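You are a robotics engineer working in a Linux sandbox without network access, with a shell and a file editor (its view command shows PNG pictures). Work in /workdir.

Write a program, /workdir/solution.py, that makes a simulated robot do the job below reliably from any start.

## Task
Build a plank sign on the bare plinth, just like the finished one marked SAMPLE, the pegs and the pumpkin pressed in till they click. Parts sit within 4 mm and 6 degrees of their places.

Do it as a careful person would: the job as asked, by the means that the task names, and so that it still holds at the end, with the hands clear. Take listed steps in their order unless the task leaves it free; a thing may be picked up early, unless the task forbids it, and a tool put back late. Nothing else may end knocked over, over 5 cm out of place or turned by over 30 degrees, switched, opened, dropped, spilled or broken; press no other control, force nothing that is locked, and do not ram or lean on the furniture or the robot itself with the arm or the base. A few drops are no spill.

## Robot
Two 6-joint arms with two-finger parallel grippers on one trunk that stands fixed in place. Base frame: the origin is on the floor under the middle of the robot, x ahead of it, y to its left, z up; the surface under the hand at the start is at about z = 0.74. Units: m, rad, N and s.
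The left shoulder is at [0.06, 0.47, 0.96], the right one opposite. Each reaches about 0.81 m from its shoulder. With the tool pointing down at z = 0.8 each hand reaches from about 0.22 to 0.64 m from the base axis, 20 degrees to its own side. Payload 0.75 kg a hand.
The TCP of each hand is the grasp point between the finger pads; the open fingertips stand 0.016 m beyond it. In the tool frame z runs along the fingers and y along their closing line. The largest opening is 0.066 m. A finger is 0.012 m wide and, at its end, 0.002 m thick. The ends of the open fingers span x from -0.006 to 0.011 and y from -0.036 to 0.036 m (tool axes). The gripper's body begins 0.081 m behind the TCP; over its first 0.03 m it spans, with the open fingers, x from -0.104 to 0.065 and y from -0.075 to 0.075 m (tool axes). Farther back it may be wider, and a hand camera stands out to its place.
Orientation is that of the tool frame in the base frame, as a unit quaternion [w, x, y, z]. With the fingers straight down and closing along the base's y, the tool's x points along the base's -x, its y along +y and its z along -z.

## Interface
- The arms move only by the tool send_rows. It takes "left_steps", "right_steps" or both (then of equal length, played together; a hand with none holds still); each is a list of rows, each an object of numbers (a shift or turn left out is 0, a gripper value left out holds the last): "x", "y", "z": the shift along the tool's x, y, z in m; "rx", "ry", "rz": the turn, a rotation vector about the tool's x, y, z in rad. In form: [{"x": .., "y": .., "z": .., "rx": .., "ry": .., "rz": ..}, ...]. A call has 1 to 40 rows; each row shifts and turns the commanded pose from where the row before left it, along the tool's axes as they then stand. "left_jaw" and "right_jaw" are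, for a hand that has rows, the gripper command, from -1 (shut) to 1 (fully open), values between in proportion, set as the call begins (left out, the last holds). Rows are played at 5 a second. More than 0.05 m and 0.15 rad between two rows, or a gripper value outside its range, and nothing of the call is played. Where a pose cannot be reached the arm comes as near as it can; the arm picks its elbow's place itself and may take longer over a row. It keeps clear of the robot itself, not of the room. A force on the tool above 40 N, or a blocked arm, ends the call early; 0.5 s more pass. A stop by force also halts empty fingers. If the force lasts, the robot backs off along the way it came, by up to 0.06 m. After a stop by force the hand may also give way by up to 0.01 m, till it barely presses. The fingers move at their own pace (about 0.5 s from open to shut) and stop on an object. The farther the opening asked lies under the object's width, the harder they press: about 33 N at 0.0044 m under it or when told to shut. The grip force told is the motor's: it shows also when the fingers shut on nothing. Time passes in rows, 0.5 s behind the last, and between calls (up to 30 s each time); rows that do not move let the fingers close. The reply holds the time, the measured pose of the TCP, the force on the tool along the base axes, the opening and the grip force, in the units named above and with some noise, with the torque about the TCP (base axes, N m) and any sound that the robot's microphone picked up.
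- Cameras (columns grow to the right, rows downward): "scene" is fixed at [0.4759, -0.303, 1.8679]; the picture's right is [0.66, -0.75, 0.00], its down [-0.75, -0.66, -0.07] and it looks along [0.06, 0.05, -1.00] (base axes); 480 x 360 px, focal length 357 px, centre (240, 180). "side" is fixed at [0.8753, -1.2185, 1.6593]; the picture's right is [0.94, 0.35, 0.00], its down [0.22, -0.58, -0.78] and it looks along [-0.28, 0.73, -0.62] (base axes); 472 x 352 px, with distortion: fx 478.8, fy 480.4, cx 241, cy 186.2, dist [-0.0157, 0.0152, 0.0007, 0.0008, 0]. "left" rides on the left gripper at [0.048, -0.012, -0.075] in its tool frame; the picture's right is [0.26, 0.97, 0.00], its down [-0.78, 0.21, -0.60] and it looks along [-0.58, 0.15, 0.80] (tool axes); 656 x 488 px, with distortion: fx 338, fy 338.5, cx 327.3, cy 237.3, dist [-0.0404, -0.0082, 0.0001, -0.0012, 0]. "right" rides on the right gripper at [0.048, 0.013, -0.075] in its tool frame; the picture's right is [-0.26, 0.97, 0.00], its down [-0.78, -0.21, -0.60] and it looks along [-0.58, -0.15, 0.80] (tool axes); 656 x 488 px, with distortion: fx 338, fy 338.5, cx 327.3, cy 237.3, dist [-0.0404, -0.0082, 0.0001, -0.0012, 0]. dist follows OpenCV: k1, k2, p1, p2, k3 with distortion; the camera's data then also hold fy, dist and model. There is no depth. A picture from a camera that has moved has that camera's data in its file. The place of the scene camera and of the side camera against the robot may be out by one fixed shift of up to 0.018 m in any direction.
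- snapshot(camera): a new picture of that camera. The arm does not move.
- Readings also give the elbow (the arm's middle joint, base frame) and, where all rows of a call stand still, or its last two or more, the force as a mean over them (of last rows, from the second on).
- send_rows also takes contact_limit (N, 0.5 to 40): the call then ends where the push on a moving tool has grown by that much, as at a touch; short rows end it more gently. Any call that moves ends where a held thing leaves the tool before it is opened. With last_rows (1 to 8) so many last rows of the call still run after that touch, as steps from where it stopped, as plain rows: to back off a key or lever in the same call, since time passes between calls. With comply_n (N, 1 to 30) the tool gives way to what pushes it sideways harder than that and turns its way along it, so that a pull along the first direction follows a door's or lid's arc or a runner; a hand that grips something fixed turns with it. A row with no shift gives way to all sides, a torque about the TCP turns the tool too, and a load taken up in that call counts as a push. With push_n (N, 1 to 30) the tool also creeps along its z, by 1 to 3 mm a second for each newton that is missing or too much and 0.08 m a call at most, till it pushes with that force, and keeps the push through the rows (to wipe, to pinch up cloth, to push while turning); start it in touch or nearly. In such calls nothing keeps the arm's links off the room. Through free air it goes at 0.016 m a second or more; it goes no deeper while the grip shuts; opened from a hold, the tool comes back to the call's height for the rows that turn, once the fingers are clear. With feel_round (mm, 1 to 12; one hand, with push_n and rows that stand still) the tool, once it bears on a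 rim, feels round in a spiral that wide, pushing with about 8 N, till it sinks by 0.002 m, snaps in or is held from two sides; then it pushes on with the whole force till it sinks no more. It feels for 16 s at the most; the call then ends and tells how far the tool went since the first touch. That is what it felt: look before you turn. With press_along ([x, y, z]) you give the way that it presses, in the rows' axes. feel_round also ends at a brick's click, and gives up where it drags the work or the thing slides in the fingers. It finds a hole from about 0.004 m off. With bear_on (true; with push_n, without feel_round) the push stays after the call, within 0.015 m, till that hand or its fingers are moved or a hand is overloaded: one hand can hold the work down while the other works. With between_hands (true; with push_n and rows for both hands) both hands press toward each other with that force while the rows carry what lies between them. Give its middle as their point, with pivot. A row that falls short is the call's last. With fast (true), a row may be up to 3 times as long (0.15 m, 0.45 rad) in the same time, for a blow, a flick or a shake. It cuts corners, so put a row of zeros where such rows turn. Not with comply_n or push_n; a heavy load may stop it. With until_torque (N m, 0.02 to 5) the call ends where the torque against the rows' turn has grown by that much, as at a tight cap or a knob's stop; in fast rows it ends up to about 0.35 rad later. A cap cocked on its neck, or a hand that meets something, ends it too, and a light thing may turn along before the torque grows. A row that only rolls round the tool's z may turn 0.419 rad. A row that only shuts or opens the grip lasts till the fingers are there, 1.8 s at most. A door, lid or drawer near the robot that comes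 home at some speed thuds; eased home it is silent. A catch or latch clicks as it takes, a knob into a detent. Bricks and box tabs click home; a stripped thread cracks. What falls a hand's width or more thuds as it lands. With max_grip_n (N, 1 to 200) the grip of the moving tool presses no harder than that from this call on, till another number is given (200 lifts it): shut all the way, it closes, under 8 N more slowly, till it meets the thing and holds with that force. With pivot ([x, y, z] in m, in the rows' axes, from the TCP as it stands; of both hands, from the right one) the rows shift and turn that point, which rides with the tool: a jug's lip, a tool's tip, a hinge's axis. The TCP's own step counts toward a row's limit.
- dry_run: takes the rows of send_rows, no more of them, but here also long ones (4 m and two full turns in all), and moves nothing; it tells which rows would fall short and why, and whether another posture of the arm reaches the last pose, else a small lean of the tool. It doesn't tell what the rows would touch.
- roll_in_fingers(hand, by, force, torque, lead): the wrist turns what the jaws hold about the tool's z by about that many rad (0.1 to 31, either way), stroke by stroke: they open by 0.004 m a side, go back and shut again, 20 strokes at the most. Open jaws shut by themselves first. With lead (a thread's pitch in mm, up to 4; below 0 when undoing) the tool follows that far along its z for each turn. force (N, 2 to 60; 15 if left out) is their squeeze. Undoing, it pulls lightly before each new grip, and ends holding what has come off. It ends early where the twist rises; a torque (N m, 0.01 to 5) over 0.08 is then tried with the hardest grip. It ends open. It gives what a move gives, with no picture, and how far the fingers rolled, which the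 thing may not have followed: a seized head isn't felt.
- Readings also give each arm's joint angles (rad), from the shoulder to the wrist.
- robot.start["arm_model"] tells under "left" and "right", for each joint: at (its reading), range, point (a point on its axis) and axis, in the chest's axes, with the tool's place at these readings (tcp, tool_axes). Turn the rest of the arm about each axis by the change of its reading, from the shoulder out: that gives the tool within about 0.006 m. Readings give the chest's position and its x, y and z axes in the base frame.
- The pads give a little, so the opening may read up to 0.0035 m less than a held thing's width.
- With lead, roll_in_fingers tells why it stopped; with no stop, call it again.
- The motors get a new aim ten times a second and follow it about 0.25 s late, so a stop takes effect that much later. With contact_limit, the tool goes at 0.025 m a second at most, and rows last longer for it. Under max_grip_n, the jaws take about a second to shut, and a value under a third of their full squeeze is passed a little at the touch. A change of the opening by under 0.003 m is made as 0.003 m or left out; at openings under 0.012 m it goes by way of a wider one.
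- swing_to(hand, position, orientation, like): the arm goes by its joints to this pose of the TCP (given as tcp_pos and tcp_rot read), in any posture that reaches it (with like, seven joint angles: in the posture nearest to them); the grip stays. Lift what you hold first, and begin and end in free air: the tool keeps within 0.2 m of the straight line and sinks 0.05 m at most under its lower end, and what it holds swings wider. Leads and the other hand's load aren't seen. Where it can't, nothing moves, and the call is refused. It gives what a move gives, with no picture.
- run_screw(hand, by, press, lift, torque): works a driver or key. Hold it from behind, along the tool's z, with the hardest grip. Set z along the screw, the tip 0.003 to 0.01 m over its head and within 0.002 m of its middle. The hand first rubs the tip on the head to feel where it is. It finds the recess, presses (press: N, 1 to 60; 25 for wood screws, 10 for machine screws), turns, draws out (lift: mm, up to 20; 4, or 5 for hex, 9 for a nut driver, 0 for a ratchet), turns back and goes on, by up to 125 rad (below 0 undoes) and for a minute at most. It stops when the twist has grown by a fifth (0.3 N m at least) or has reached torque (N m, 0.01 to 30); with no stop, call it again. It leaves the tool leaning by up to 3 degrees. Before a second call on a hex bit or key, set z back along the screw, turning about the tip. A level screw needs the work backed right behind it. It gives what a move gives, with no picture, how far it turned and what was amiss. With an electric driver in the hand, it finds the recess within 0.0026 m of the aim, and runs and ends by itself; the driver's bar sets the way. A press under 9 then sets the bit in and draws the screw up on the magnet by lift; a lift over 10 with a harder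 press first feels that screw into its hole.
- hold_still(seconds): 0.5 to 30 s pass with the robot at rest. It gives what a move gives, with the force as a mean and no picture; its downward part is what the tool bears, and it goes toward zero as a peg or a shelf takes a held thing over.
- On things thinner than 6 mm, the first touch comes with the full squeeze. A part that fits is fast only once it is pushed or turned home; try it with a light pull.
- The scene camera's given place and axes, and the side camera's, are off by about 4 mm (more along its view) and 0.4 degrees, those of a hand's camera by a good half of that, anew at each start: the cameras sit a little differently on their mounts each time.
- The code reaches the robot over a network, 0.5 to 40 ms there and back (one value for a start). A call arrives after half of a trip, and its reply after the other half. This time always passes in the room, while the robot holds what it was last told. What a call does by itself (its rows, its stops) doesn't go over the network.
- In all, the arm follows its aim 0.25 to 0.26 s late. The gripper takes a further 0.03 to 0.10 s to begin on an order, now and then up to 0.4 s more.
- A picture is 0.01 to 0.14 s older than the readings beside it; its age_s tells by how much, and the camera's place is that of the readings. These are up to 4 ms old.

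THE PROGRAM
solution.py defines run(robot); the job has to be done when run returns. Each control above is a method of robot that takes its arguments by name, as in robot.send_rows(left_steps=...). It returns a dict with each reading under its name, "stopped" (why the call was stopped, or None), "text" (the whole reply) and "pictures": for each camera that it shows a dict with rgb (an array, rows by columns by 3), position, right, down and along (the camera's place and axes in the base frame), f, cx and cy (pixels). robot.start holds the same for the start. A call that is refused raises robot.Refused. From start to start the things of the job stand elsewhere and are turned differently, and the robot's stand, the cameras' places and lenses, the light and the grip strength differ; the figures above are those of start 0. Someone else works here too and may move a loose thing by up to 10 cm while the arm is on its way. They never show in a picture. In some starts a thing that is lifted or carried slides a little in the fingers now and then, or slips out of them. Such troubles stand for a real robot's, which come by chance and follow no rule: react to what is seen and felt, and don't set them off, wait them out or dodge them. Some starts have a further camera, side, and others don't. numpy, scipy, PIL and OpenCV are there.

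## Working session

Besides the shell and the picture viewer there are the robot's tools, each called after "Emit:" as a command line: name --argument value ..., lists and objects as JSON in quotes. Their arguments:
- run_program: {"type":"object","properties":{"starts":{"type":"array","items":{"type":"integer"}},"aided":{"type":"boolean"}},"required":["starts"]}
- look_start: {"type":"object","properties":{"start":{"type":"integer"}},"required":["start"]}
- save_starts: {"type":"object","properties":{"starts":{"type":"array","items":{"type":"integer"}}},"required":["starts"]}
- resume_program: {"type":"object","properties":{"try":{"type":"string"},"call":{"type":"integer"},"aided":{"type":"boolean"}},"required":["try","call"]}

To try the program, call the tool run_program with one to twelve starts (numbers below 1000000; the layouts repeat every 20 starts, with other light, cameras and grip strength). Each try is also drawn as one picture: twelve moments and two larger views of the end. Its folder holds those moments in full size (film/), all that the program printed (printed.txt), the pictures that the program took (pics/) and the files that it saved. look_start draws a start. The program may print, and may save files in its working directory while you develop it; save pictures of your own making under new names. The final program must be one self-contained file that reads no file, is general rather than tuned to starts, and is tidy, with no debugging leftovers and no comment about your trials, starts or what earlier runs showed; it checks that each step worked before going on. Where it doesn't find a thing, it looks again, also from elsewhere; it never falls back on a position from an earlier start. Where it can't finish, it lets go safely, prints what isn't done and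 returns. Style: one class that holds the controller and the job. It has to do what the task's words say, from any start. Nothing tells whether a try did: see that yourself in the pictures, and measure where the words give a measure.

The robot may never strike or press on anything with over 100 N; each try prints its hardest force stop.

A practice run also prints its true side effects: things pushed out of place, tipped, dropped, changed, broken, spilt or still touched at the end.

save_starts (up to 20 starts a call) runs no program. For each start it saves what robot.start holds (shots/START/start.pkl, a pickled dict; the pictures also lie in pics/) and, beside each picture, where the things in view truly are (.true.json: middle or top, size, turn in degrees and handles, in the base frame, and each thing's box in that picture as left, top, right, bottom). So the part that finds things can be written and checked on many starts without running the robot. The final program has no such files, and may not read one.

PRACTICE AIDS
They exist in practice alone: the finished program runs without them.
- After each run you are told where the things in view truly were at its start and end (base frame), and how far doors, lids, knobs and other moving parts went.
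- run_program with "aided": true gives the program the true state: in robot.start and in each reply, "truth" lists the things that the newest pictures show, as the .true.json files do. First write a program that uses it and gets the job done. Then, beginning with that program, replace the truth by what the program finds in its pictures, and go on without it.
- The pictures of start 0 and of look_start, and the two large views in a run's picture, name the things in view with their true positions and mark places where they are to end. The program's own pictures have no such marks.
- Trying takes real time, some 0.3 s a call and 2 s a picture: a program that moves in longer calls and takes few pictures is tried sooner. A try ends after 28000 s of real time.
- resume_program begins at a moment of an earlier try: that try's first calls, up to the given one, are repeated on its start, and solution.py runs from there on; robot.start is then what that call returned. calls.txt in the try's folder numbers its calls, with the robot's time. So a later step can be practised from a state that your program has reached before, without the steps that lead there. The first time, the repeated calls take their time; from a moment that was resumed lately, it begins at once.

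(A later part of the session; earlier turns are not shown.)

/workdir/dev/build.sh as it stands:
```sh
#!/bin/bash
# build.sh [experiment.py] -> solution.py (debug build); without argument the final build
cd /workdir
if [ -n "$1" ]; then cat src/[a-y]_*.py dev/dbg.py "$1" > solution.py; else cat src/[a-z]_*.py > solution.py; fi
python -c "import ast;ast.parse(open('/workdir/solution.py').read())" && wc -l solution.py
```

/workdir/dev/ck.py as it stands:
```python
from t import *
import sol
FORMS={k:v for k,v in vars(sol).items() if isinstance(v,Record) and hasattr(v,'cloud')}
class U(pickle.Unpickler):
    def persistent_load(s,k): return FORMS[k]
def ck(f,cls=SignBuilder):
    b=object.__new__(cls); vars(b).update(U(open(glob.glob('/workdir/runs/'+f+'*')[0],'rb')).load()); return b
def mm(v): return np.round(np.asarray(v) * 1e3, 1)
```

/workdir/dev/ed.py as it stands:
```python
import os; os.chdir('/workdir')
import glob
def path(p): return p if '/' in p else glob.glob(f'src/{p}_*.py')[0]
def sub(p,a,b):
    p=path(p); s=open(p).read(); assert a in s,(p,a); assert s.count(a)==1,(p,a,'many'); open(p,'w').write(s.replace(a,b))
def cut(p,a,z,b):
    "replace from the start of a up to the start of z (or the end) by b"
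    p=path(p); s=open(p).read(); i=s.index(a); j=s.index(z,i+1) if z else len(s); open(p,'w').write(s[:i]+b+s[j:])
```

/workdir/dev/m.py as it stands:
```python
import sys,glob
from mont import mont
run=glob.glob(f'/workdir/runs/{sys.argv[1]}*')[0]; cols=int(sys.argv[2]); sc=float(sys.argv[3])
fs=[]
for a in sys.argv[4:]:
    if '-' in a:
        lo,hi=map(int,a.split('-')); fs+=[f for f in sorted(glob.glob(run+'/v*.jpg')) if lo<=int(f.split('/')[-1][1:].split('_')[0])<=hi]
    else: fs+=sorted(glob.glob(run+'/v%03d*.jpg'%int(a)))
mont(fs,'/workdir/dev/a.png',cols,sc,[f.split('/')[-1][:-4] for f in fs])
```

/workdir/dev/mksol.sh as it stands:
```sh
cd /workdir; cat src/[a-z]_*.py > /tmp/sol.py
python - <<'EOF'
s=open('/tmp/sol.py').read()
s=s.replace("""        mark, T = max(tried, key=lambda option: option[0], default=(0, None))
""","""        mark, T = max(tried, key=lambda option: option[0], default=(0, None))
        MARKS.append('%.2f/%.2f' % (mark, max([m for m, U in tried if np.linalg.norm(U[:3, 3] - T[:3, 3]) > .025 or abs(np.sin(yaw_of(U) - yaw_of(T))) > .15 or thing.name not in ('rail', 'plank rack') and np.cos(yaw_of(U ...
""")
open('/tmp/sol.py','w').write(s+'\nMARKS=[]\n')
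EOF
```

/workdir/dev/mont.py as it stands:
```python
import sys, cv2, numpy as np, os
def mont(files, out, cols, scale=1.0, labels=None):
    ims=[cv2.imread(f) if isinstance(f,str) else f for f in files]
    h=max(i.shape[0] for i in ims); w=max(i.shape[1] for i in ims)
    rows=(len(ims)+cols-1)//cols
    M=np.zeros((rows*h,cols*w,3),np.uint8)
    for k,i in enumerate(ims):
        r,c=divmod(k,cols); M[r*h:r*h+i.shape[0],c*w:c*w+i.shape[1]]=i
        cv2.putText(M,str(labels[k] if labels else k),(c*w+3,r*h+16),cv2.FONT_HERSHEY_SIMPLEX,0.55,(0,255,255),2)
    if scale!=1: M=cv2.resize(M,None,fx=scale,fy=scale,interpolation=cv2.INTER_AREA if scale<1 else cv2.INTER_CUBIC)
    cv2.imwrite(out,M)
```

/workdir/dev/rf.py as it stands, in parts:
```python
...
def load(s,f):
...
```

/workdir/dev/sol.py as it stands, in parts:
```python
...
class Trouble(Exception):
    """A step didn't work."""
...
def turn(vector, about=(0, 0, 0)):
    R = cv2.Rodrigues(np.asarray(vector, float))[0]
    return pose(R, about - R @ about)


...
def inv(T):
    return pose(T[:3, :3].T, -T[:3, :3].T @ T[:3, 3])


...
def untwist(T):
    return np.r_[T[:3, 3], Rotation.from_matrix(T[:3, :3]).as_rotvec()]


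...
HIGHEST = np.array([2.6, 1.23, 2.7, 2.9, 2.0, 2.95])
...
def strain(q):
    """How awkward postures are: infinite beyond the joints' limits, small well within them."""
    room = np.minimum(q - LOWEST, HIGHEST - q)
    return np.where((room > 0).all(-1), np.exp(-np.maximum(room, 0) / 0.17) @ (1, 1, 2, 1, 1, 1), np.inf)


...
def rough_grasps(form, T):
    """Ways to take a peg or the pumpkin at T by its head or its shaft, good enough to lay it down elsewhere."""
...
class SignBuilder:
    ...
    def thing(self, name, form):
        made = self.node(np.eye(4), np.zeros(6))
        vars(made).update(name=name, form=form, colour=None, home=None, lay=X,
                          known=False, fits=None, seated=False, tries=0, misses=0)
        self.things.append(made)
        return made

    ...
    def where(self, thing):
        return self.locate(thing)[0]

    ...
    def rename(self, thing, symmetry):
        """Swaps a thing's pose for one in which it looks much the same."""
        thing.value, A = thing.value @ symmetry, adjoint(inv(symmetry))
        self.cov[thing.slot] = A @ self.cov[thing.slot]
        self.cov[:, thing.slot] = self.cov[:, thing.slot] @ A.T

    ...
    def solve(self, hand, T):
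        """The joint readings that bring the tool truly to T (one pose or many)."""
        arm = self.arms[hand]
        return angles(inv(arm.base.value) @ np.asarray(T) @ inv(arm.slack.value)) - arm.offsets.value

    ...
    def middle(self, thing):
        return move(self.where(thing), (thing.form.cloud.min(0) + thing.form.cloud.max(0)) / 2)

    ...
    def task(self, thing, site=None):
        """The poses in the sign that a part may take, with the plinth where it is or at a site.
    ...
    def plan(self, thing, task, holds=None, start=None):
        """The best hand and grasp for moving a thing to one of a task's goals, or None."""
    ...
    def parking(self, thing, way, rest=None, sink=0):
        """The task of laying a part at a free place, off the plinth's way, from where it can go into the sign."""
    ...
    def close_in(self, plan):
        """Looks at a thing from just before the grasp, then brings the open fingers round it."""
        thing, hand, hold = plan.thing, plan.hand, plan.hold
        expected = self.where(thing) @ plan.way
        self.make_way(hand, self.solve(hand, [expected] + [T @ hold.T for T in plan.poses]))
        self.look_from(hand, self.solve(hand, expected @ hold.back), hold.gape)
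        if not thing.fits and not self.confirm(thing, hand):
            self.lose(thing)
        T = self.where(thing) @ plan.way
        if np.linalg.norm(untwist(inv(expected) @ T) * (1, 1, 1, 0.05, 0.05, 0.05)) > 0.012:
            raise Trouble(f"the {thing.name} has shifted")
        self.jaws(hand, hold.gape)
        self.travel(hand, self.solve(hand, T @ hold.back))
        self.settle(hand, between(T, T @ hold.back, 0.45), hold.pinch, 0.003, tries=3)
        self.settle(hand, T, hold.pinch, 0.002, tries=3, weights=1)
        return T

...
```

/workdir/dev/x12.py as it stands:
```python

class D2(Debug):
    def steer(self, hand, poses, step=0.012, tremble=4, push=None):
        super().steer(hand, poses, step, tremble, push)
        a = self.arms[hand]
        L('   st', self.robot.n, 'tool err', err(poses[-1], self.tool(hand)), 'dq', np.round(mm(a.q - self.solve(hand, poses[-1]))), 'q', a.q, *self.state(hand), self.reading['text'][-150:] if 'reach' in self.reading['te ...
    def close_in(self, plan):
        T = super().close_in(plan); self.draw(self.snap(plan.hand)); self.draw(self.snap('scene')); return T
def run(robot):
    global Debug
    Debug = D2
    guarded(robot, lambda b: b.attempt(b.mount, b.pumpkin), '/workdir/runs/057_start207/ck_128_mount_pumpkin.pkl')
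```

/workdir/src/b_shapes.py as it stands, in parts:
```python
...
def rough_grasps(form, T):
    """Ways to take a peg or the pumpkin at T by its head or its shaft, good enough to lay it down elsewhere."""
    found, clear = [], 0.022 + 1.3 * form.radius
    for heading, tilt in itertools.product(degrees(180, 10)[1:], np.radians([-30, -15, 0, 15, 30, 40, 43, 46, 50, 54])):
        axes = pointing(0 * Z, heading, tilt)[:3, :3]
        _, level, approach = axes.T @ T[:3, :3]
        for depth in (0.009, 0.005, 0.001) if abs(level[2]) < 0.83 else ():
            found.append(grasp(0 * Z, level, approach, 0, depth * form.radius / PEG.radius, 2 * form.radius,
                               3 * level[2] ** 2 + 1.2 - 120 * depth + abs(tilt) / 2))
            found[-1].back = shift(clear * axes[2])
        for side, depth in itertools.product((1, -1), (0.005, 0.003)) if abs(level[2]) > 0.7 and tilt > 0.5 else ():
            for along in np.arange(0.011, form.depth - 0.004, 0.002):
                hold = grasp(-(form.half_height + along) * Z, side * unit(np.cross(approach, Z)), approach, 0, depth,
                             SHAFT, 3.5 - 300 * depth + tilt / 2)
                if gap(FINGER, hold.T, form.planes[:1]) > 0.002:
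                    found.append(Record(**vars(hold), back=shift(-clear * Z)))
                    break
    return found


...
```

```bash
cd /workdir; cat runs/061_start207/log.txt | cut -c1-290; grep -n "LOWEST\|AIM_RANGE" src/a_geometry.py; cd dev; python m.py 061 3 0.75 130-150
```

```text
> mount pumpkin @128 t=0
> park pumpkin @128 t=0
> pick @128 t=0
  hold right cost 7.9 at [  0.    0.  -28.5] z [-0.75  0.66  0.11] y [0.66 0.75 0.  ] skew 41
  see 132 right d 0.9mm 0.1deg ok: 3 bad: []
   st 135 tool err [-1.2  0.1 -0.9] mm [ 0.  -0.2  0.2] deg dq [-1. -4.  5. -7. -1.  8.] q [0.512 1.094 0.851 0.239 0.45  1.442] F [-11  -6   0] lead [ 1  4 -4  7  1 -8] w 19.5 
  settle 135 tries 1 left 1.5
   st 136 tool err [ 3.3  8.9 -6.6] mm [-0.6  0.2 -0.2] deg dq [  1. -14.  -4.   0.   8.  -1.] q [0.519 1.208 0.645 0.208 0.527 1.479] F [-21 -12   4] lead [-1 14  5  0 -8  1] w 19.5 
   st 137 tool err [ 2.   8.6 -5.8] mm [-0.7  0.3 -0.2] deg dq [ -1. -12.  -4.   6.   4.  -7.] q [0.517 1.211 0.645 0.214 0.523 1.473] F [-7 -4  4] lead [ 1 12  4 -6 -4  7] w 19.5 
   st 138 tool err [ 2.   5.2 -4.2] mm [-0.5  0.3  0.1] deg dq [ -0. -13.   7.  10.  -2.  -6.] q [0.518 1.21  0.656 0.218 0.517 1.474] F [-15  -8   4] lead [  0  12  -7 -10   2   6] w 19.5 
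  settle 138 tries 3 left 7.1
  shut 141 w 0.0 grip 23.600
   st 143 tool err [-3.4 -9.5  7. ] mm [ 0.7 -0.4  0.2] deg dq [-0. 16.  4. -9. -8.  9.] q [0.506 0.978 1.028 0.279 0.396 1.393] F [ 1 -1 -2] lead [  0 -16  -4   9   8  -9] w 18.9 
! pick Trouble('the grasp missed the pumpkin')
! park Trouble('the grasp missed the pumpkin')
!! 143 the grasp missed the pumpkin @ mount>mount>fetch>park>pick>grab>take_hold>take_hold
122:LOWEST = np.array([-2.6, -1.5, 0.42, -2.9, 0.22, -2.95])
124:AIM_RANGE = np.array([[-3.04, -1.8, 0.36, -3.04, 0.1, -3.04], [3.04, 1.21, 3.09, 3.04, 2.18, 3.04]])
160:    room = np.minimum(q - LOWEST, HIGHEST - q)
```

View /workdir/dev/a.png

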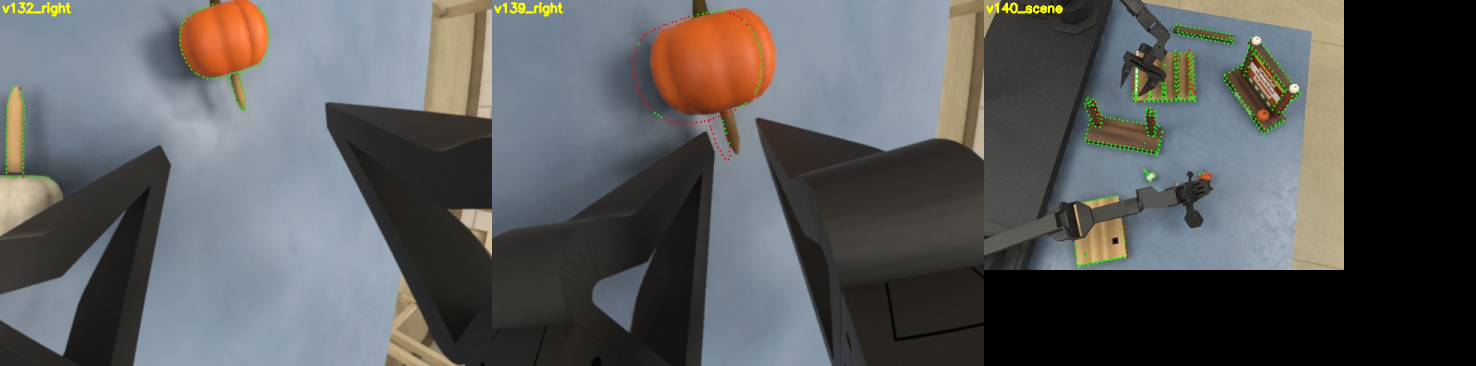

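```bash
cd /workdir; sed -n 116,157p src/a_geometry.py; grep -h "settle.*tries 3" runs/055_*/log.txt | awk '{print $6}' | sort -n | awk '{a[NR]=$1} END {print NR, a[int(NR*.5)], a[int(NR*.9)], a[NR-5],a[NR-3],a[NR-2],a[NR-1], a[NR]}'; grep -n "settle.*left [4-9]\.\|settle.*left [1-9][0-9]\." -B3 runs/055_*/log.txt | grep "hold\|left [4-9]\.\|left [1-9][0-9]\." | cut -c1-170 | head -40
```

```text
# ---------------------------------------------------------------- arm kinematics

UPPER_ARM, CRANK, FOREARM, WRIST = np.hypot(0.3, 0.06), np.arctan2(0.06, 0.3), 0.3, 0.1997
FLANGE = turn(np.pi / 2 * Y) @ shift(0, 0, WRIST)
LOWEST = np.array([-2.6, -1.5, 0.42, -2.9, 0.22, -2.95])
HIGHEST = np.array([2.6, 1.23, 2.7, 2.9, 2.0, 2.95])
AIM_RANGE = np.array([[-3.04, -1.8, 0.36, -3.04, 0.1, -3.04], [3.04, 1.21, 3.09, 3.04, 2.18, 3.04]])
STIFFNESS = np.array([180, 170, 290, 70, 110, 25])


def links(q):
    """The frames behind each joint, and the tool's, from the shoulder."""
    waist = turn(q[0] * Z)
    upper = waist @ turn((q[1] + CRANK) * Y)
    fore = upper @ shift(0, 0, UPPER_ARM) @ turn((q[2] - CRANK - np.pi / 2) * Y)
    roll = fore @ shift(FOREARM, 0, 0) @ turn(q[3] * X)
    pitch = roll @ turn(q[4] * Y)
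    spin = pitch @ turn(q[5] * X)
    return np.array([waist, upper, fore, roll, pitch, spin, spin @ FLANGE])


def screws(frames):
    """The twist about the origin that each joint makes, one column a joint."""
    axes = frames[np.arange(6), :3, [2, 1, 1, 0, 1, 0]]
    return np.vstack([np.cross(frames[:6, :3, 3], axes).T, axes.T])


def angles(T):
    """Joint angles, elbow up, for tool poses from the shoulder; the arm straight if too far."""
    x, y, z = np.moveaxis(T[..., :3, 3] - T[..., :3, 2] * WRIST, -1, 0)
    cosine = (x * x + y * y + z * z - UPPER_ARM ** 2 - FOREARM ** 2) / (2 * UPPER_ARM * FOREARM)
    bend, waist = np.arccos(np.clip(cosine, -1, 1)), np.arctan2(y, x)
    lean = np.arctan2(np.hypot(x, y), z) - np.arctan2(FOREARM * np.sin(bend), UPPER_ARM + FOREARM * np.cos(bend))
    c, s, up, out = np.cos(waist), np.sin(waist), np.cos(lean + bend), np.sin(lean + bend)
    fore = np.stack([c * out, s * out, up, -s, c, 0 * c, -c * up, -s * up, out], -1)
    M = fore.reshape(fore.shape[:-1] + (3, 3)) @ T[..., :3, :3]
    return np.stack([waist, lean - CRANK, bend + CRANK, np.arctan2(M[..., 1, 2], -M[..., 2, 2]),
                     np.arccos(np.clip(M[..., 0, 2], -1, 1)), np.arctan2(M[..., 0, 1], -M[..., 0, 0])], -1)


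34 1.4 3.6 3.2 4.3 4.4 7.2 10.2
runs/055_start187/log.txt-158-  hold right cost 8.5 at [10.   8.3  0.6] z [-0.63  0.76 -0.13] y [-0.12  0.07  0.99] skew 0
runs/055_start187/log.txt:160:  settle 167 tries 3 left 4.3
runs/055_start187/log.txt-171-  hold right cost 8.2 at [10.   8.3  0.6] z [-0.63  0.76 -0.13] y [-0.12  0.07  0.99] skew 0
runs/055_start187/log.txt:174:  settle 182 tries 3 left 7.2
runs/055_start193/log.txt-164-  hold left cost 0.9 at [ 0.  0. 26.] z [ 0.  0. -1.] y [ 0. -1.  0.] skew 4
runs/055_start193/log.txt:166:  settle 197 tries 3 left 4.4
runs/055_start196/log.txt-290-  hold right cost 8.2 at [9.8 8.3 1.8] z [-0.65  0.76  0.03] y [-0.08 -0.12  0.99] skew 0
runs/055_start196/log.txt:293:  settle 353 tries 3 left 10.2
```

```bash
cd /workdir; python - <<'EOF'
import pickle,glob
s=pickle.load(open(sorted(glob.glob('shots/*/start.pkl'))[0],'rb'))
m=s['arm_model']['right']
for j in (m['joints'] if isinstance(m,dict) and 'joints' in m else m): print(j if not isinstance(m,dict) or 'joints' in m else (j,m[j]))
EOF
grep -n "hold right cost 8" -A6 runs/055_start187/log.txt | cut -c1-150 | head -60
```

```text
('at', [0.68452, 0.03229, 0.0, 1.49522, -0.00052, 1.6256, 0.68382])
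('range', [[-3.05433, 3.05433], [-1.81514, 1.22173], [0.0, 0.0], [0.03491, 3.10669], [-3.05433, 3.05433], [-1.8326, 2.19911], [-3.05433, 3.05433]])
('point', [[0.06, -0.47, -0.048], [0.06, -0.47, 0.0], [0.06, -0.47, 0.0], [0.1136, -0.4262, 0.2979], [0.2684, -0.2999, 0.3066], [0.3458, -0.2367, 0.3109], [0.3449, -0.2375, 0.2062]])
('axis', [[0.0, 0.0, 1.0], [-0.6322, 0.7748, 0.0], [0.0, 0.0, 0.0], [-0.6322, 0.7748, 0.0], [0.774, 0.6317, 0.0433], [-0.6322, 0.7748, -0.0005], [-0.0086, -0.0076, -0.9999]])
('slides', [False, False, False, False, False, False, False])
('tcp', [0.3442, -0.2383, 0.1112])
('tool_axes', [[-1.0, 0.0003, 0.0078], [0.0002, 1.0, -0.0076], [-0.0078, -0.0076, -0.9999]])
158:  hold right cost 8.5 at [10.   8.3  0.6] z [-0.63  0.76 -0.13] y [-0.12  0.07  0.99] skew 0
159-  see 162 right d 0.2mm 0.0deg ok: 2 bad: []
160-  settle 167 tries 3 left 4.3
161-  settle 168 tries 1 left 1.3
162-  shut 169 w 0.0 grip 24.200
163-! pick Trouble('the grasp missed the pumpkin')
164-! park Trouble('the grasp missed the pumpkin')
--
171:  hold right cost 8.2 at [10.   8.3  0.6] z [-0.63  0.76 -0.13] y [-0.12  0.07  0.99] skew 0
172-  see 174 right d 0.1mm 0.0deg ok: 2 bad: []
173-  settle 179 tries 3 left 1.9
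174-  settle 182 tries 3 left 7.2
175-  shut 183 w 0.0 grip 25.700
176-! pick Trouble('the pumpkin is not where it should be')
177-! park Trouble('the pumpkin is not where it should be')
```

```bash
cd /workdir; grep -n "HOPELESS\b.*=\|BLOCKED.*=" src/d_state.py src/c_*.py | head -3; ls -d runs/05[0-5]_* | tr '\n' ' '; cd dev; cat > t25.py <<'EOF'
from ck import *
import sol, os
seen=set()
for run in sorted(glob.glob('/workdir/runs/05[0-5]_*')+glob.glob('/workdir/runs/04[5-9]_*'))[::-1]:
    lay=int(run.split('start')[-1])%20
    fs=sorted(glob.glob(run+'/ck_*mount*'))
    if lay in seen or len(fs)<8: continue
    seen.add(lay); out=[]
    try: b=ck(os.path.relpath(fs[0],'/workdir/runs')[:-4])
    except Exception as e: print(run,e); seen.discard(lay); continue
    for t in [b.pumpkin]+b.pegs+[b.rail]:
        if not t.known: continue
        far=min(np.linalg.norm((b.middle(t)-a.shoulder[:3,3])[:2]) for a in b.arms.values())
        if far<.6: continue
        p=b.plan(t,b.task(t)); kind='direct'
        if not p or p.cost>4:
            holds=None
            if t.form.pieces:
                b.rename(t, turn(np.arctan2(*b.where(t)[2, 1::-1]) * Z)); holds=rough_grasps(t.form,b.where(t))
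            p2=b.plan(t,b.parking(t,[b.where(b.plinth)],sink=.003),holds); kind='direct %s park'%(p and round(p.cost,1)); p=p2
        out.append('%s far %.3f %s %s'%(t.name,far,kind,p and 'cost %.1f q1 %.3f w %.3f'%(p.cost,b.solve(p.hand,b.where(t)@p.way)[1],p.hold.width)))
    print(lay,os.path.basename(run),out,flush=True)
EOF
python t25.py
```

```text
runs/050_start136 runs/051_start136 runs/052_start140 runs/052_start142 runs/052_start143 runs/052_start144 runs/052_start145 runs/052_start147 runs/052_start148 runs/052_start149 runs/052_start151 runs/052_start152 runs/052_start155 runs/052_start156 runs/053_start151 runs/054_start160 runs/054_start161 runs/054_start162 runs/054_start163 runs/054_start164 runs/054_start166 runs/054_start169 runs/054_start170 runs/054_start173 runs/054_start174 runs/054_start177 runs/054_start178 runs/055_start181 runs/055_start183 runs/055_start184 runs/055_start186 runs/055_start187 runs/055_start190 runs/055_start193 runs/055_start194 runs/055_start196 runs/055_start197 runs/055_start198 runs/055_start199 19 055_start199 []
18 055_start198 ['peg far 0.660 direct cost 2.5 q1 1.154 w 0.031']
17 055_start197 ['peg far 0.677 direct None park cost 4.5 q1 1.175 w 0.031']
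16 055_start196 ['pumpkin far 0.685 direct None park cost 6.0 q1 1.067 w 0.005', 'peg far 0.734 direct None park None', 'rail far 0.628 direct cost 1.0 q1 0.960 w 0.032']
14 055_start194 ['peg far 0.630 direct None park cost 4.9 q1 1.018 w 0.031']
13 055_start193 []
10 055_start190 []
7 055_start187 ['peg far 0.624 direct cost 1.8 q1 0.990 w 0.031']
6 055_start186 []
4 055_start184 []
3 055_start183 []
1 055_start181 []
9 054_start169 []
2 054_start162 []
0 054_start160 []
15 052_start155 []
12 052_start152 ['peg far 0.629 direct None park cost 5.3 q1 0.996 w 0.031']
11 052_start151 ['peg far 0.660 direct cost 3.7 q1 1.102 w 0.031']
8 052_start148 ['peg far 0.692 direct None park cost 7.6 q1 1.223 w 0.031']
5 052_start145 ['pumpkin far 0.615 direct None park cost 3.4 q1 0.985 w 0.045', 'rail far 0.646 direct None park None']
```

```bash
cd /workdir; grep -n "HOPELESS" src/[a-g]*.py | head -5; grep -n "hold.*cost [5-9]\|hold.*cost 1[0-9]" -A5 runs/05[2-5]_*/log.txt | grep "hold\|shut\|settle.*tries 3" | cut -c6-170 | head -50
```

```text
src/a_geometry.py:33:GOOD_FIT, FAIR_FIT, ROUGH, BLOCKED, HOPELESS = 0.7, 0.6, 0.0005, 8.0, 20
052_start147/log.txt:132:  hold right cost 8.3 at [10.   8.3  0.5] z [-0.63  0.76 -0.11] y [-0.1   0.06  0.99] skew 0
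052_start147/log.txt-135-  settle 139 tries 3 left 2.2
052_start147/log.txt-136-  shut 140 w 0.0 grip 25.400
052_start147/log.txt:145:  hold right cost 8.1 at [10.   8.3  0.5] z [-0.63  0.76 -0.11] y [-0.1   0.06  0.99] skew 0
052_start147/log.txt:164:  hold right cost 5.5 at [0. 0. 0.] z [-0.89  0.44 -0.08] y [-0.41 -0.72  0.56] skew 0
052_start147/log.txt-168-  shut 163 w 42.7 grip 33.100
052_start148/log.txt:285:  hold right cost 7.0 at [ 8.4 -9.9  0.5] z [-0.76 -0.64 -0.13] y [ 0.13  0.06 -0.99] skew 0
052_start148/log.txt-289-  shut 340 w 22.2 grip 31.700
052_start156/log.txt:99:  hold right cost 6.0 at [0. 0. 0.] z [-0.79 -0.44  0.42] y [ 0.04 -0.72 -0.69] skew 0
052_start156/log.txt-103-  shut 107 w 39.3 grip 33.200
052_start156/log.txt:292:  hold right cost 8.1 at [9.8 8.3 1.9] z [-0.64  0.76 -0.05] y [-0.15 -0.05  0.99] skew 0
052_start156/log.txt-296-  shut 340 w 0.0 grip 25.600
052_start156/log.txt:305:  hold right cost 8.2 at [9.6 8.1 3.3] z [-0.66  0.75  0.08] y [-0.14 -0.23  0.96] skew 0
055_start187/log.txt:158:  hold right cost 8.5 at [10.   8.3  0.6] z [-0.63  0.76 -0.13] y [-0.12  0.07  0.99] skew 0
055_start187/log.txt-160-  settle 167 tries 3 left 4.3
055_start187/log.txt-162-  shut 169 w 0.0 grip 24.200
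055_start187/log.txt:171:  hold right cost 8.2 at [10.   8.3  0.6] z [-0.63  0.76 -0.13] y [-0.12  0.07  0.99] skew 0
055_start187/log.txt-173-  settle 179 tries 3 left 1.9
055_start187/log.txt-174-  settle 182 tries 3 left 7.2
055_start187/log.txt-175-  shut 183 w 0.0 grip 25.700
055_start196/log.txt:98:  hold right cost 6.4 at [0. 0. 0.] z [-0.75 -0.41  0.52] y [ 0.05 -0.83 -0.56] skew 0
055_start196/log.txt-102-  shut 113 w 41.5 grip 31.300
055_start196/log.txt:290:  hold right cost 8.2 at [9.8 8.3 1.8] z [-0.65  0.76  0.03] y [-0.08 -0.12  0.99] skew 0
055_start196/log.txt-293-  settle 353 tries 3 left 10.2
055_start196/log.txt-294-  shut 354 w 0.0 grip 24.400
055_start196/log.txt:303:  hold right cost 8.4 at [10.4  7.6  1.8] z [-0.59  0.8   0.04] y [-0.09 -0.11  0.99] skew 0
055_start196/log.txt-307-  shut 364 w 0.0 grip 24.300
055_start198/log.txt:128:  hold right cost 5.9 at [0. 0. 0.] z [-0.93  0.14 -0.33] y [-0.06  0.85  0.52] skew 0
055_start198/log.txt-132-  shut 132 w 41.8 grip 28.600
```

```bash
cd /workdir/dev; cat > e_.py <<'EOF'
from ed import *
sub('a','''    return np.where((room > 0).all(-1), np.exp(-np.maximum(room, 0) / 0.17) @ (1, 1, 2, 1, 1, 1), np.inf)
''','''    near = np.exp(-np.maximum(room, 0) / 0.17)
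    return np.where((room > 0).all(-1), near @ (1, 1, 2, 1, 1, 1) + 4 * near[..., 1] ** 12, np.inf)
''')
EOF
python e_.py; cd ..; sed -i "s#guarded(robot, .*#guarded(robot, lambda b: b.attempt(b.persist, b.mount, max(b.pegs, key=lambda p: b.middle(p)[0])), '/workdir/runs/055_start196/ck_344_mount_peg.pkl')#" dev/x12.py; sed -i "s/; self.draw(self.snap('scene'))//" dev/x12.py; bash dev/build.sh dev/x12.py
```

```text
2628 solution.py
```

Emit:
resume_program --try "055_start196" --call 344 --aided true

```text
start 196: the program ran to its end; ended at 1130 s after 50 calls; force stops 0; side effects: none; picture: runs/062_start196/film.png
truly, at the start (base frame, m): bare sign plinth middle [0.369, 0.279, 0.753], turned 84.0 degrees; grooved post middle [0.527, -0.227, 0.856], turned 172.0 degrees; grooved post middle [0.515, -0.316, 0.856], turned -98.0 degrees; green plank middle [0.625, 0.364, 0.764], turned -100.0 degrees; orange plank middle [0.727, 0.345, 0.764], turned -100.0 degrees; white plank middle [0.522, 0.383, 0.764], turned -100.0 degrees; red plank middle [0.676, 0.354, 0.764], turned -100.0 degrees; yellow plank middle [0.573, 0.373, 0.764], turned -100.0 degrees; sign cap rail middle [0.526, 0.045, 0.748], turned 172.0 degrees; cream pumpkin peg middle [0.249, -0.212, 0.754], turned -140.0 degrees; cream pumpkin peg middle [0.704, -0.137, 0.754], turned 6.0 degrees; orange wooden pumpkin middle [0.595, -0.058, 0.762], turned -174.0 degrees; plank rack middle [0.625, 0.364, 0.746], turned -100.0 degrees; post and peg rack middle [0.472, -0.265, 0.758], turned -98.0 degrees
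truly, at the end (base frame, m): bare sign plinth middle [0.312, 0.073, 0.753], turned 93.0 degrees; grooved post middle [0.285, 0.172, 0.846], turned -87.0 degrees; grooved post middle [0.294, -0.028, 0.846], turned 92.0 degrees; green plank middle [0.29, 0.071, 0.784], turned 92.0 degrees; orange plank middle [0.29, 0.071, 0.82], turned 92.0 degrees; white plank middle [0.289, 0.073, 0.856], turned 92.0 degrees; red plank middle [0.29, 0.072, 0.892], turned 92.0 degrees; yellow plank middle [0.289, 0.073, 0.928], turned 92.0 degrees; sign cap rail middle [0.29, 0.071, 0.955], turned 92.0 degrees; cream pumpkin peg middle [0.249, -0.212, 0.754], turned -140.0 degrees; cream pumpkin peg middle [0.294, -0.032, 0.962], turned -27.0 degrees; orange wooden pumpkin middle [0.334, 0.159, 0.777], turned -23.0 degrees; post and peg rack middle [0.472, -0.265, 0.758], turned -98.0 degrees
[]
calls 394 sim 1130 real 229 cpu 13
```

```bash
cd /workdir; cat runs/062_start196/log.txt | cut -c1-200 | head -70; cd dev; python m.py 062 3 0.75 344-375
```

```text
> mount peg @344 t=0
> park peg @344 t=0
> pick @344 t=0
  hold right cost 7.6 at [  0.    0.  -27.7] z [-0.7   0.71  0.02] y [-0.71 -0.7   0.  ] skew 45
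  see 347 right d 0.5mm 0.0deg ok: 2 bad: []
   st 350 tool err [ 1.2  0.7 -1.9] mm [-0.3  0.2  0.4] deg dq [-0. -9. 13. -7.  2. 13.] q [ 0.513  1.088  0.929 -0.376  0.393 -0.958] F [-2 -1 -1] lead [  0   9 -13   6  -2 -13] w 19.0 
  settle 350 tries 1 left 2.4
   st 351 tool err [ 0.5 -0.7 -0.5] mm [ 0.1  0.  -0.2] deg dq [-1. -2.  3. -4. -2. -0.] q [ 0.509  1.191  0.767 -0.326  0.441 -1.023] F [ 4  3 -1] lead [ 0  2 -3  3  2  0] w 19.0 
  settle 351 tries 1 left 1.0
  shut 353 w 4.1 grip 31.000
   st 354 tool err [0.4 0.7 0.3] mm [-0.1  0.1 -0.2] deg dq [-0.  1. -0. -2.  2. -2.] q [ 0.51   1.081  0.799 -0.29   0.517 -1.067] F [ 5  3 -1] lead [ 0 -1  0  2 -2  2] w 4.1 
   st 356 tool err [ 1.4  0.2 -2.5] mm [-0.4  0.2  0.2] deg dq [ 3. -6. -2.  6. -0.  3.] q [ 0.821  0.594  1.873 -0.316  1.478  1.565] F [ 2  2 -3] lead [-3  6  2 -6  0 -3] w 4.1 
  guide 356 f 0 miss [2.4 0.4 1.3] rot [-0.3 -0.4 -0.2] F [ 2  2 -3] lead [-3  6  2 -6  0 -3] w 4.1
   st 357 tool err [ 1.6  0.  -2.6] mm [-0.4  0.2  0.2] deg dq [ 3. -6. -2.  7.  2.  3.] q [ 0.82   0.671  1.862 -0.317  1.417  1.582] F [-2 -1 -1] lead [-3  6  2 -7 -2 -3] w 4.1 
  settle 357 tries 1 left 2.7
   st 358 tool err [0.4 0.5 0.1] mm [0.  0.1 0.1] deg dq [ 0.  2. -2.  2.  0.  2.] q [ 0.817  0.7    1.857 -0.324  1.399  1.586] F [ 0  0 -1] lead [ 0  0  2 -1 -1 -3] w 4.1 
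  guide 358 f 1 miss [ 0.4  0.2 -0.5] rot [-0.   0.  -0.1] F [ 0  0 -1] lead [ 0  0  2 -1 -1 -3] w 4.1
> release peg @358 t=1046
   st 360 tool err [-0.9  0.1 -1. ] mm [-0.3  0.1  0.2] deg dq [-2. -3. -1.  0. -2.  1.] q [ 0.841  0.675  1.742 -0.301  1.529  1.568] F [ 0 -1 -2] lead [ 2  3  1  0  2 -1] w 19.0 
> pick @360 t=1049
  hold right cost 1.4 at [0.  0.  1.7] z [-0.87  0.   -0.5 ] y [0. 1. 0.] skew 0
  see 363 right d 0.7mm 0.0deg ok: 4 bad: []
   st 366 tool err [-1.7 -0.3 -0.9] mm [0.1 0.2 0.2] deg dq [ 4. -8.  5.  1. -2.  8.] q [ 0.294  0.381  2.195  0.311  0.93  -2.504] F [-2  1 -2] lead [-4  8 -5  0  2 -8] w 44.9 
  settle 366 tries 1 left 1.4
   st 367 tool err [ 0.6 -0.3  0.1] mm [ 0.1  0.1 -0.2] deg dq [-1.  1. -1.  0. -2. -4.] q [ 0.305  0.432  2.208  0.337  0.87  -2.535] F [-1  0 -2] lead [ 1 -1  1  0  2  4] w 44.9 
  settle 367 tries 1 left 0.7
  shut 369 w 29.2 grip 31.200
   st 370 tool err [-0.1  0.2 -0.5] mm [-0.2  0.1 -0.1] deg dq [ 1. -1. -1. -4.  2.  2.] q [ 0.306  0.265  2.198  0.286  1.035 -2.455] F [ 0  1 -1] lead [-1  1  1  4 -2 -2] w 29.2 
   st 373 tool err [ 0.6  0.6 -0.1] mm [-0.2 -0.3  0.1] deg dq [ 2. -2. -3. -8. -5. 10.] q [0.764 0.22  1.756 1.129 1.033 1.457] F [2 2 1] lead [ -2   2   3   8   5 -10] w 28.6 
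  guide 373 f 0 miss [ 0.3 -0.5  0.6] rot [-0.1  0.3 -0.3] F [2 2 1] lead [ -2   2   3   8   5 -10] w 28.6
  see 376 left d 0.6mm 0.1deg ok: 8 bad: []
  see 378 left d 0.4mm 0.1deg ok: 11 bad: []
  watch 378 in hand [-1.5  0.2  0. ] mm [ 4.  -1.2  0.2] deg scatter [0.3, 0.3]
   st 379 tool err [-0.7 -0.   0.3] mm [-0.3 -0.3  0.2] deg dq [ 2. -3.  4. -3. -9.  6.] q [0.751 0.234 1.769 1.162 1.067 1.476] F [ 2  1 -2] lead [-2  3 -4  3  9 -6] w 28.6 
  settle 379 tries 1 left 0.5
   st 380 tool err [ 0.8 -1.1 -0.2] mm [ 0.1 -0.1 -0.3] deg dq [ 1. -3. -0. -4.  2. -1.] q [0.75  0.255 1.787 1.185 1.063 1.424] F [ 0  0 -1] lead [-1  3  0  4 -2  1] w 28.6 
  guide 380 f 0 miss [-0.1  1.   0.9] rot [-0.2  0.   0.3] F [ 0  0 -1] lead [-1  3  0  4 -2  1] w 28.6
   st 381 tool err [-5.2 -0.8  1.8] mm [ 0.3 -0.7  0.4] deg dq [  0.   6.   4. -10.  -0.   6.] q [0.749 0.266 1.794 1.182 1.059 1.423] F [-6 -3 -2] lead [ 0  2  0  4 -1 -6] w 28.6 
  guide 381 f 3 miss [-1.9  1.2 -5.5] rot [0.4 0.8 0.1] F [-6 -3 -2] lead [ 0  2  0  4 -1 -6] w 28.6
  see 382 left d 0.1mm 0.0deg ok: 11 bad: []
   st 383 tool err [ 0.9 -0.8 -0.8] mm [-0.1 -0.1 -0.1] deg dq [ 1. -6.  2. -4. -2.  3.] q [0.746 0.265 1.776 1.178 1.07  1.426] F [-3 -2 -2] lead [-1  5 -2  4  2 -3] w 28.6 
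  settle 383 tries 1 left 0.8
   st 384 tool err [ 4.6  0.1 -1.4] mm [-0.2  0.4 -0.3] deg dq [ 1. -6. -4.  4.  1.  1.] q [0.745 0.287 1.79  1.21  1.06  1.378] F [7 4 4] lead [-1  6  4 -4 -1 -1] w 28.6 
  guide 384 f 0 miss [ 1.1 -0.2  4.8] rot [-0.2 -0.5 -0.1] F [7 4 4] lead [-1  6  4 -4 -1 -1] w 28.6
   st 385 tool err [ 2.5 -0.1 -0.3] mm [ 0.   0.2 -0.1] deg dq [ 1. -2. -3.  2.  2.  2.] q [0.745 0.288 1.788 1.205 1.063 1.385] F [2 2 4] lead [-1 10  7 -9 -3 -2] w 28.6 
  guide 385 f 3 miss [1.1 0.1 2.4] rot [-0.  -0.3  0. ] F [2 2 4] lead [-1 10  7 -9 -3 -2] w 28.6
   st 386 tool err [ 1.7  0.2 -0.9] mm [-0.1  0.3  0. ] deg dq [-1. -2. -1.  3.  1.  1.] q [0.743 0.289 1.791 1.207 1.062 1.382] F [2 0 7] lead [  1  19   8 -16  -4  -1] w 28.6 
  guide 386 f 6 miss [ 0.3 -0.3  2. ] rot [ 0.1 -0.2 -0.1] F [2 0 7] lead [  1  19   8 -16  -4  -1] w 28.6
   st 387 tool err [ 1.8 -0.2 -1.3] mm [-0.1  0.3 -0.1] deg dq [-1. -4.  1.  4.  2. -3.] q [0.743 0.288 1.795 1.209 1.061 1.375] F [ 3  3 11] lead [  1  29   9 -23  -6   3] w 28.6 
  guide 387 f 9 miss [-0.  -0.1  2.3] rot [-0.1 -0.3 -0. ] F [ 3  3 11] lead [  1  29   9 -23  -6   3] w 28.6
  see 388 left d 0.1mm 0.0deg ok: 11 bad: []
   st 389 tool err [ 3.5 -0.6 -1.8] mm [-0.1  0.4 -0.3] deg dq [-1. -7.  1.  6.  2. -4.] q [0.743 0.289 1.796 1.215 1.064 1.362] F [-5 -5  4] lead [  1  18   3 -14  -4   4] w 28.6 
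  guide 389 f 4 miss [-0.   0.3  4. ] rot [-0.2 -0.5  0. ] F [-5 -5  4] lead [  1  18   3 -14  -4   4] w 28.6
   st 390 tool err [ 3.2 -0.3 -1.6] mm [-0.1  0.6 -0.2] deg dq [-1. -6.  1.  9.  3. -6.] q [0.742 0.291 1.796 1.218 1.065 1.36 ] F [-1  1  9] lead [  1  27   8 -26  -7   6] w 28.6 
  guide 390 f 8 miss [0.1 0.1 3.7] rot [-0.1 -0.6 -0. ] F [-1  1  9] lead [  1  27   8 -26  -7   6] w 28.6
   HEARD 391 snap
   st 391 tool err [-6.7 -0.1  3.2] mm [ 0.2 -0.5  0.4] deg dq [ 0. 11.  6. -1. -4. -6.] q [0.744 0.308 1.801 1.209 1.058 1.359] F [5 4 8] lead [  0  22   8 -24  -3   6] w 28.6 
  guide 391 f 12 miss [-0.6  0.5 -7.5] rot [0.3 0.6 0.1] F [5 4 8] lead [  0  22   8 -24  -3   6] w 28.6
   st 392 tool err [-0.1 -0.3  0.6] mm [ 0.2  0.3 -0. ] deg dq [-0.  4. -0.  6.  5. -7.] q [0.743 0.313 1.804 1.228 1.06  1.334] F [1 0 2] lead [  0   5   4 -12  -7   7] w 28.6 
  guide 392 f 3 miss [ 0.4  0.5 -0.4] rot [ 0.2 -0.3  0.2] F [1 0 2] lead [  0   5   4 -12  -7   7] w 28.6
> release peg plinth @392 t=1126
   st 394 tool err [ 0.8 -0.1  0.3] mm [ 0.1 -0.  -0.3] deg dq [ 2. -0. -2. -2.  0. -1.] q [0.662 0.249 1.823 1.162 1.141 1.356] F [7 5 0] lead [-2  0  3  2  0  1] w 45.6 
  est peg True [ 0.3 -0.2 -0. ] mm [0.  0.  0.1] deg
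  true cream pumpkin peg [-104.   24.  222.] -120 1
```

View /workdir/dev/a.png

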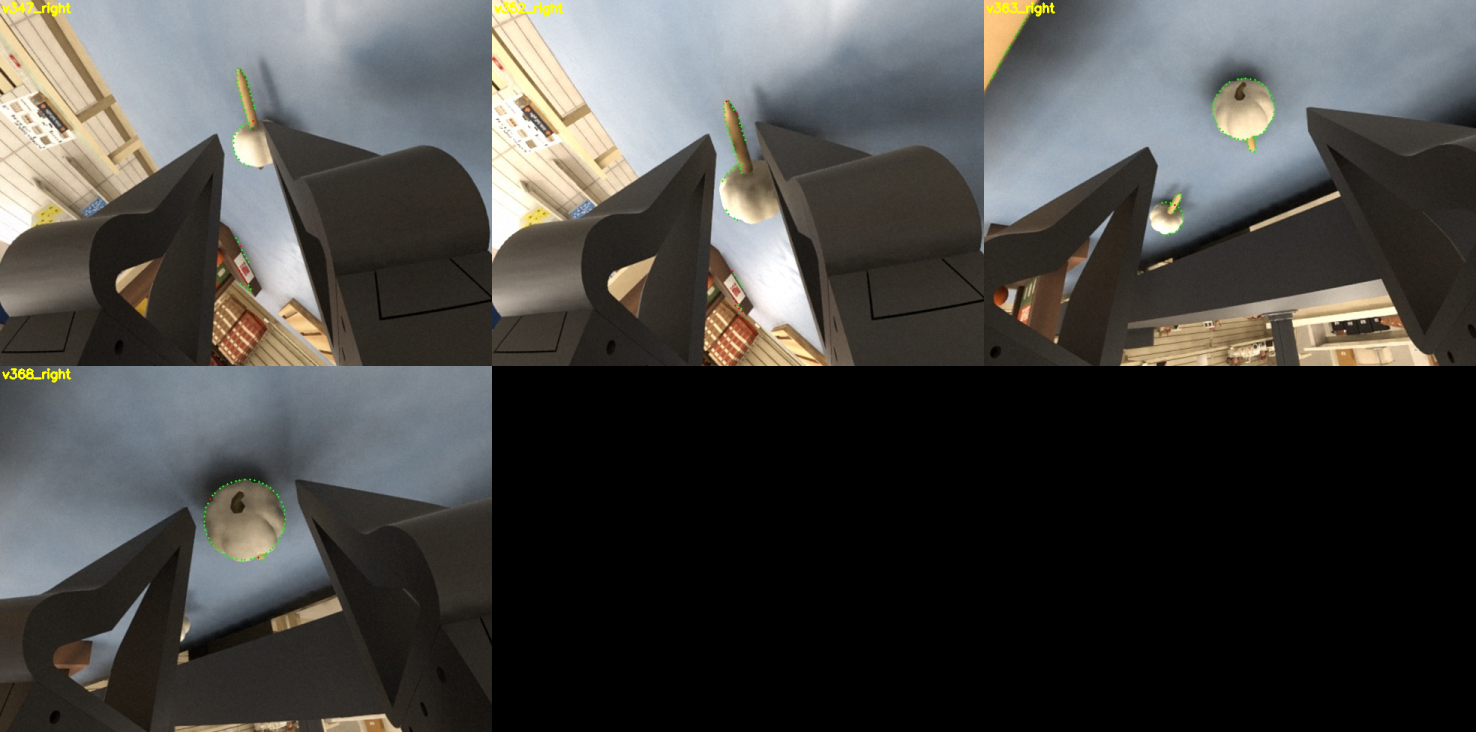

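```bash
cd /workdir/dev; cat > e_.py <<'EOF'
from ed import *
sub('a','HIGHEST = np.array([2.6, 1.23,','HIGHEST = np.array([2.6, 1.212,')
sub('i','''        if np.linalg.norm(untwist(inv(expected) @ T) * (1, 1, 1, 0.05, 0.05, 0.05)) > 0.012:
            raise Trouble(f"the {thing.name} has shifted")
''','''        shifted = np.linalg.norm(untwist(inv(expected) @ T) * (1, 1, 1, 0.05, 0.05, 0.05))
        if shifted > 0.012 or self.solve(hand, T)[1] > HIGHEST[1]:
            raise Trouble(f"the {thing.name} has shifted")
''')
sub('b','SHAFT, 3.5 - 300 * depth + tilt / 2)','SHAFT, 4 - 300 * depth + tilt / 2)')
EOF
python e_.py; cd ..; sh dev/mksol.sh; cd dev; sed -i 's/if far<.6: continue/if far<.62: continue/' t25.py; python t25.py | grep -v "\[\]"; cat mockall.sh
```

```text
18 055_start198 ['peg far 0.660 direct cost 2.6 q1 1.154 w 0.031']
17 055_start197 ['peg far 0.677 direct None park cost 4.9 q1 1.175 w 0.031']
16 055_start196 ['pumpkin far 0.685 direct None park cost 6.4 q1 1.115 w 0.045', 'peg far 0.734 direct None park None', 'rail far 0.628 direct cost 1.0 q1 0.960 w 0.032']
14 055_start194 ['peg far 0.630 direct None park cost 4.9 q1 1.018 w 0.031']
7 055_start187 ['peg far 0.624 direct cost 1.8 q1 0.990 w 0.031']
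12 052_start152 ['peg far 0.629 direct None park cost 5.3 q1 0.996 w 0.031']
11 052_start151 ['peg far 0.660 direct cost 3.8 q1 1.102 w 0.031']
8 052_start148 ['peg far 0.692 direct None park None']
5 052_start145 ['rail far 0.646 direct None park None']
#!/bin/bash
cd /workdir; export OMP_NUM_THREADS=1 OPENBLAS_NUM_THREADS=1; python dev/t.py
python dev/mock.py $1 0 1 2 3 4 5 6 7 8 9 > dev/o1.txt 2>&1 & sleep 1
python dev/mock.py $1 10 11 12 13 14 15 16 17 18 19 > dev/o2.txt 2>&1; wait; cat dev/o1.txt dev/o2.txt
```

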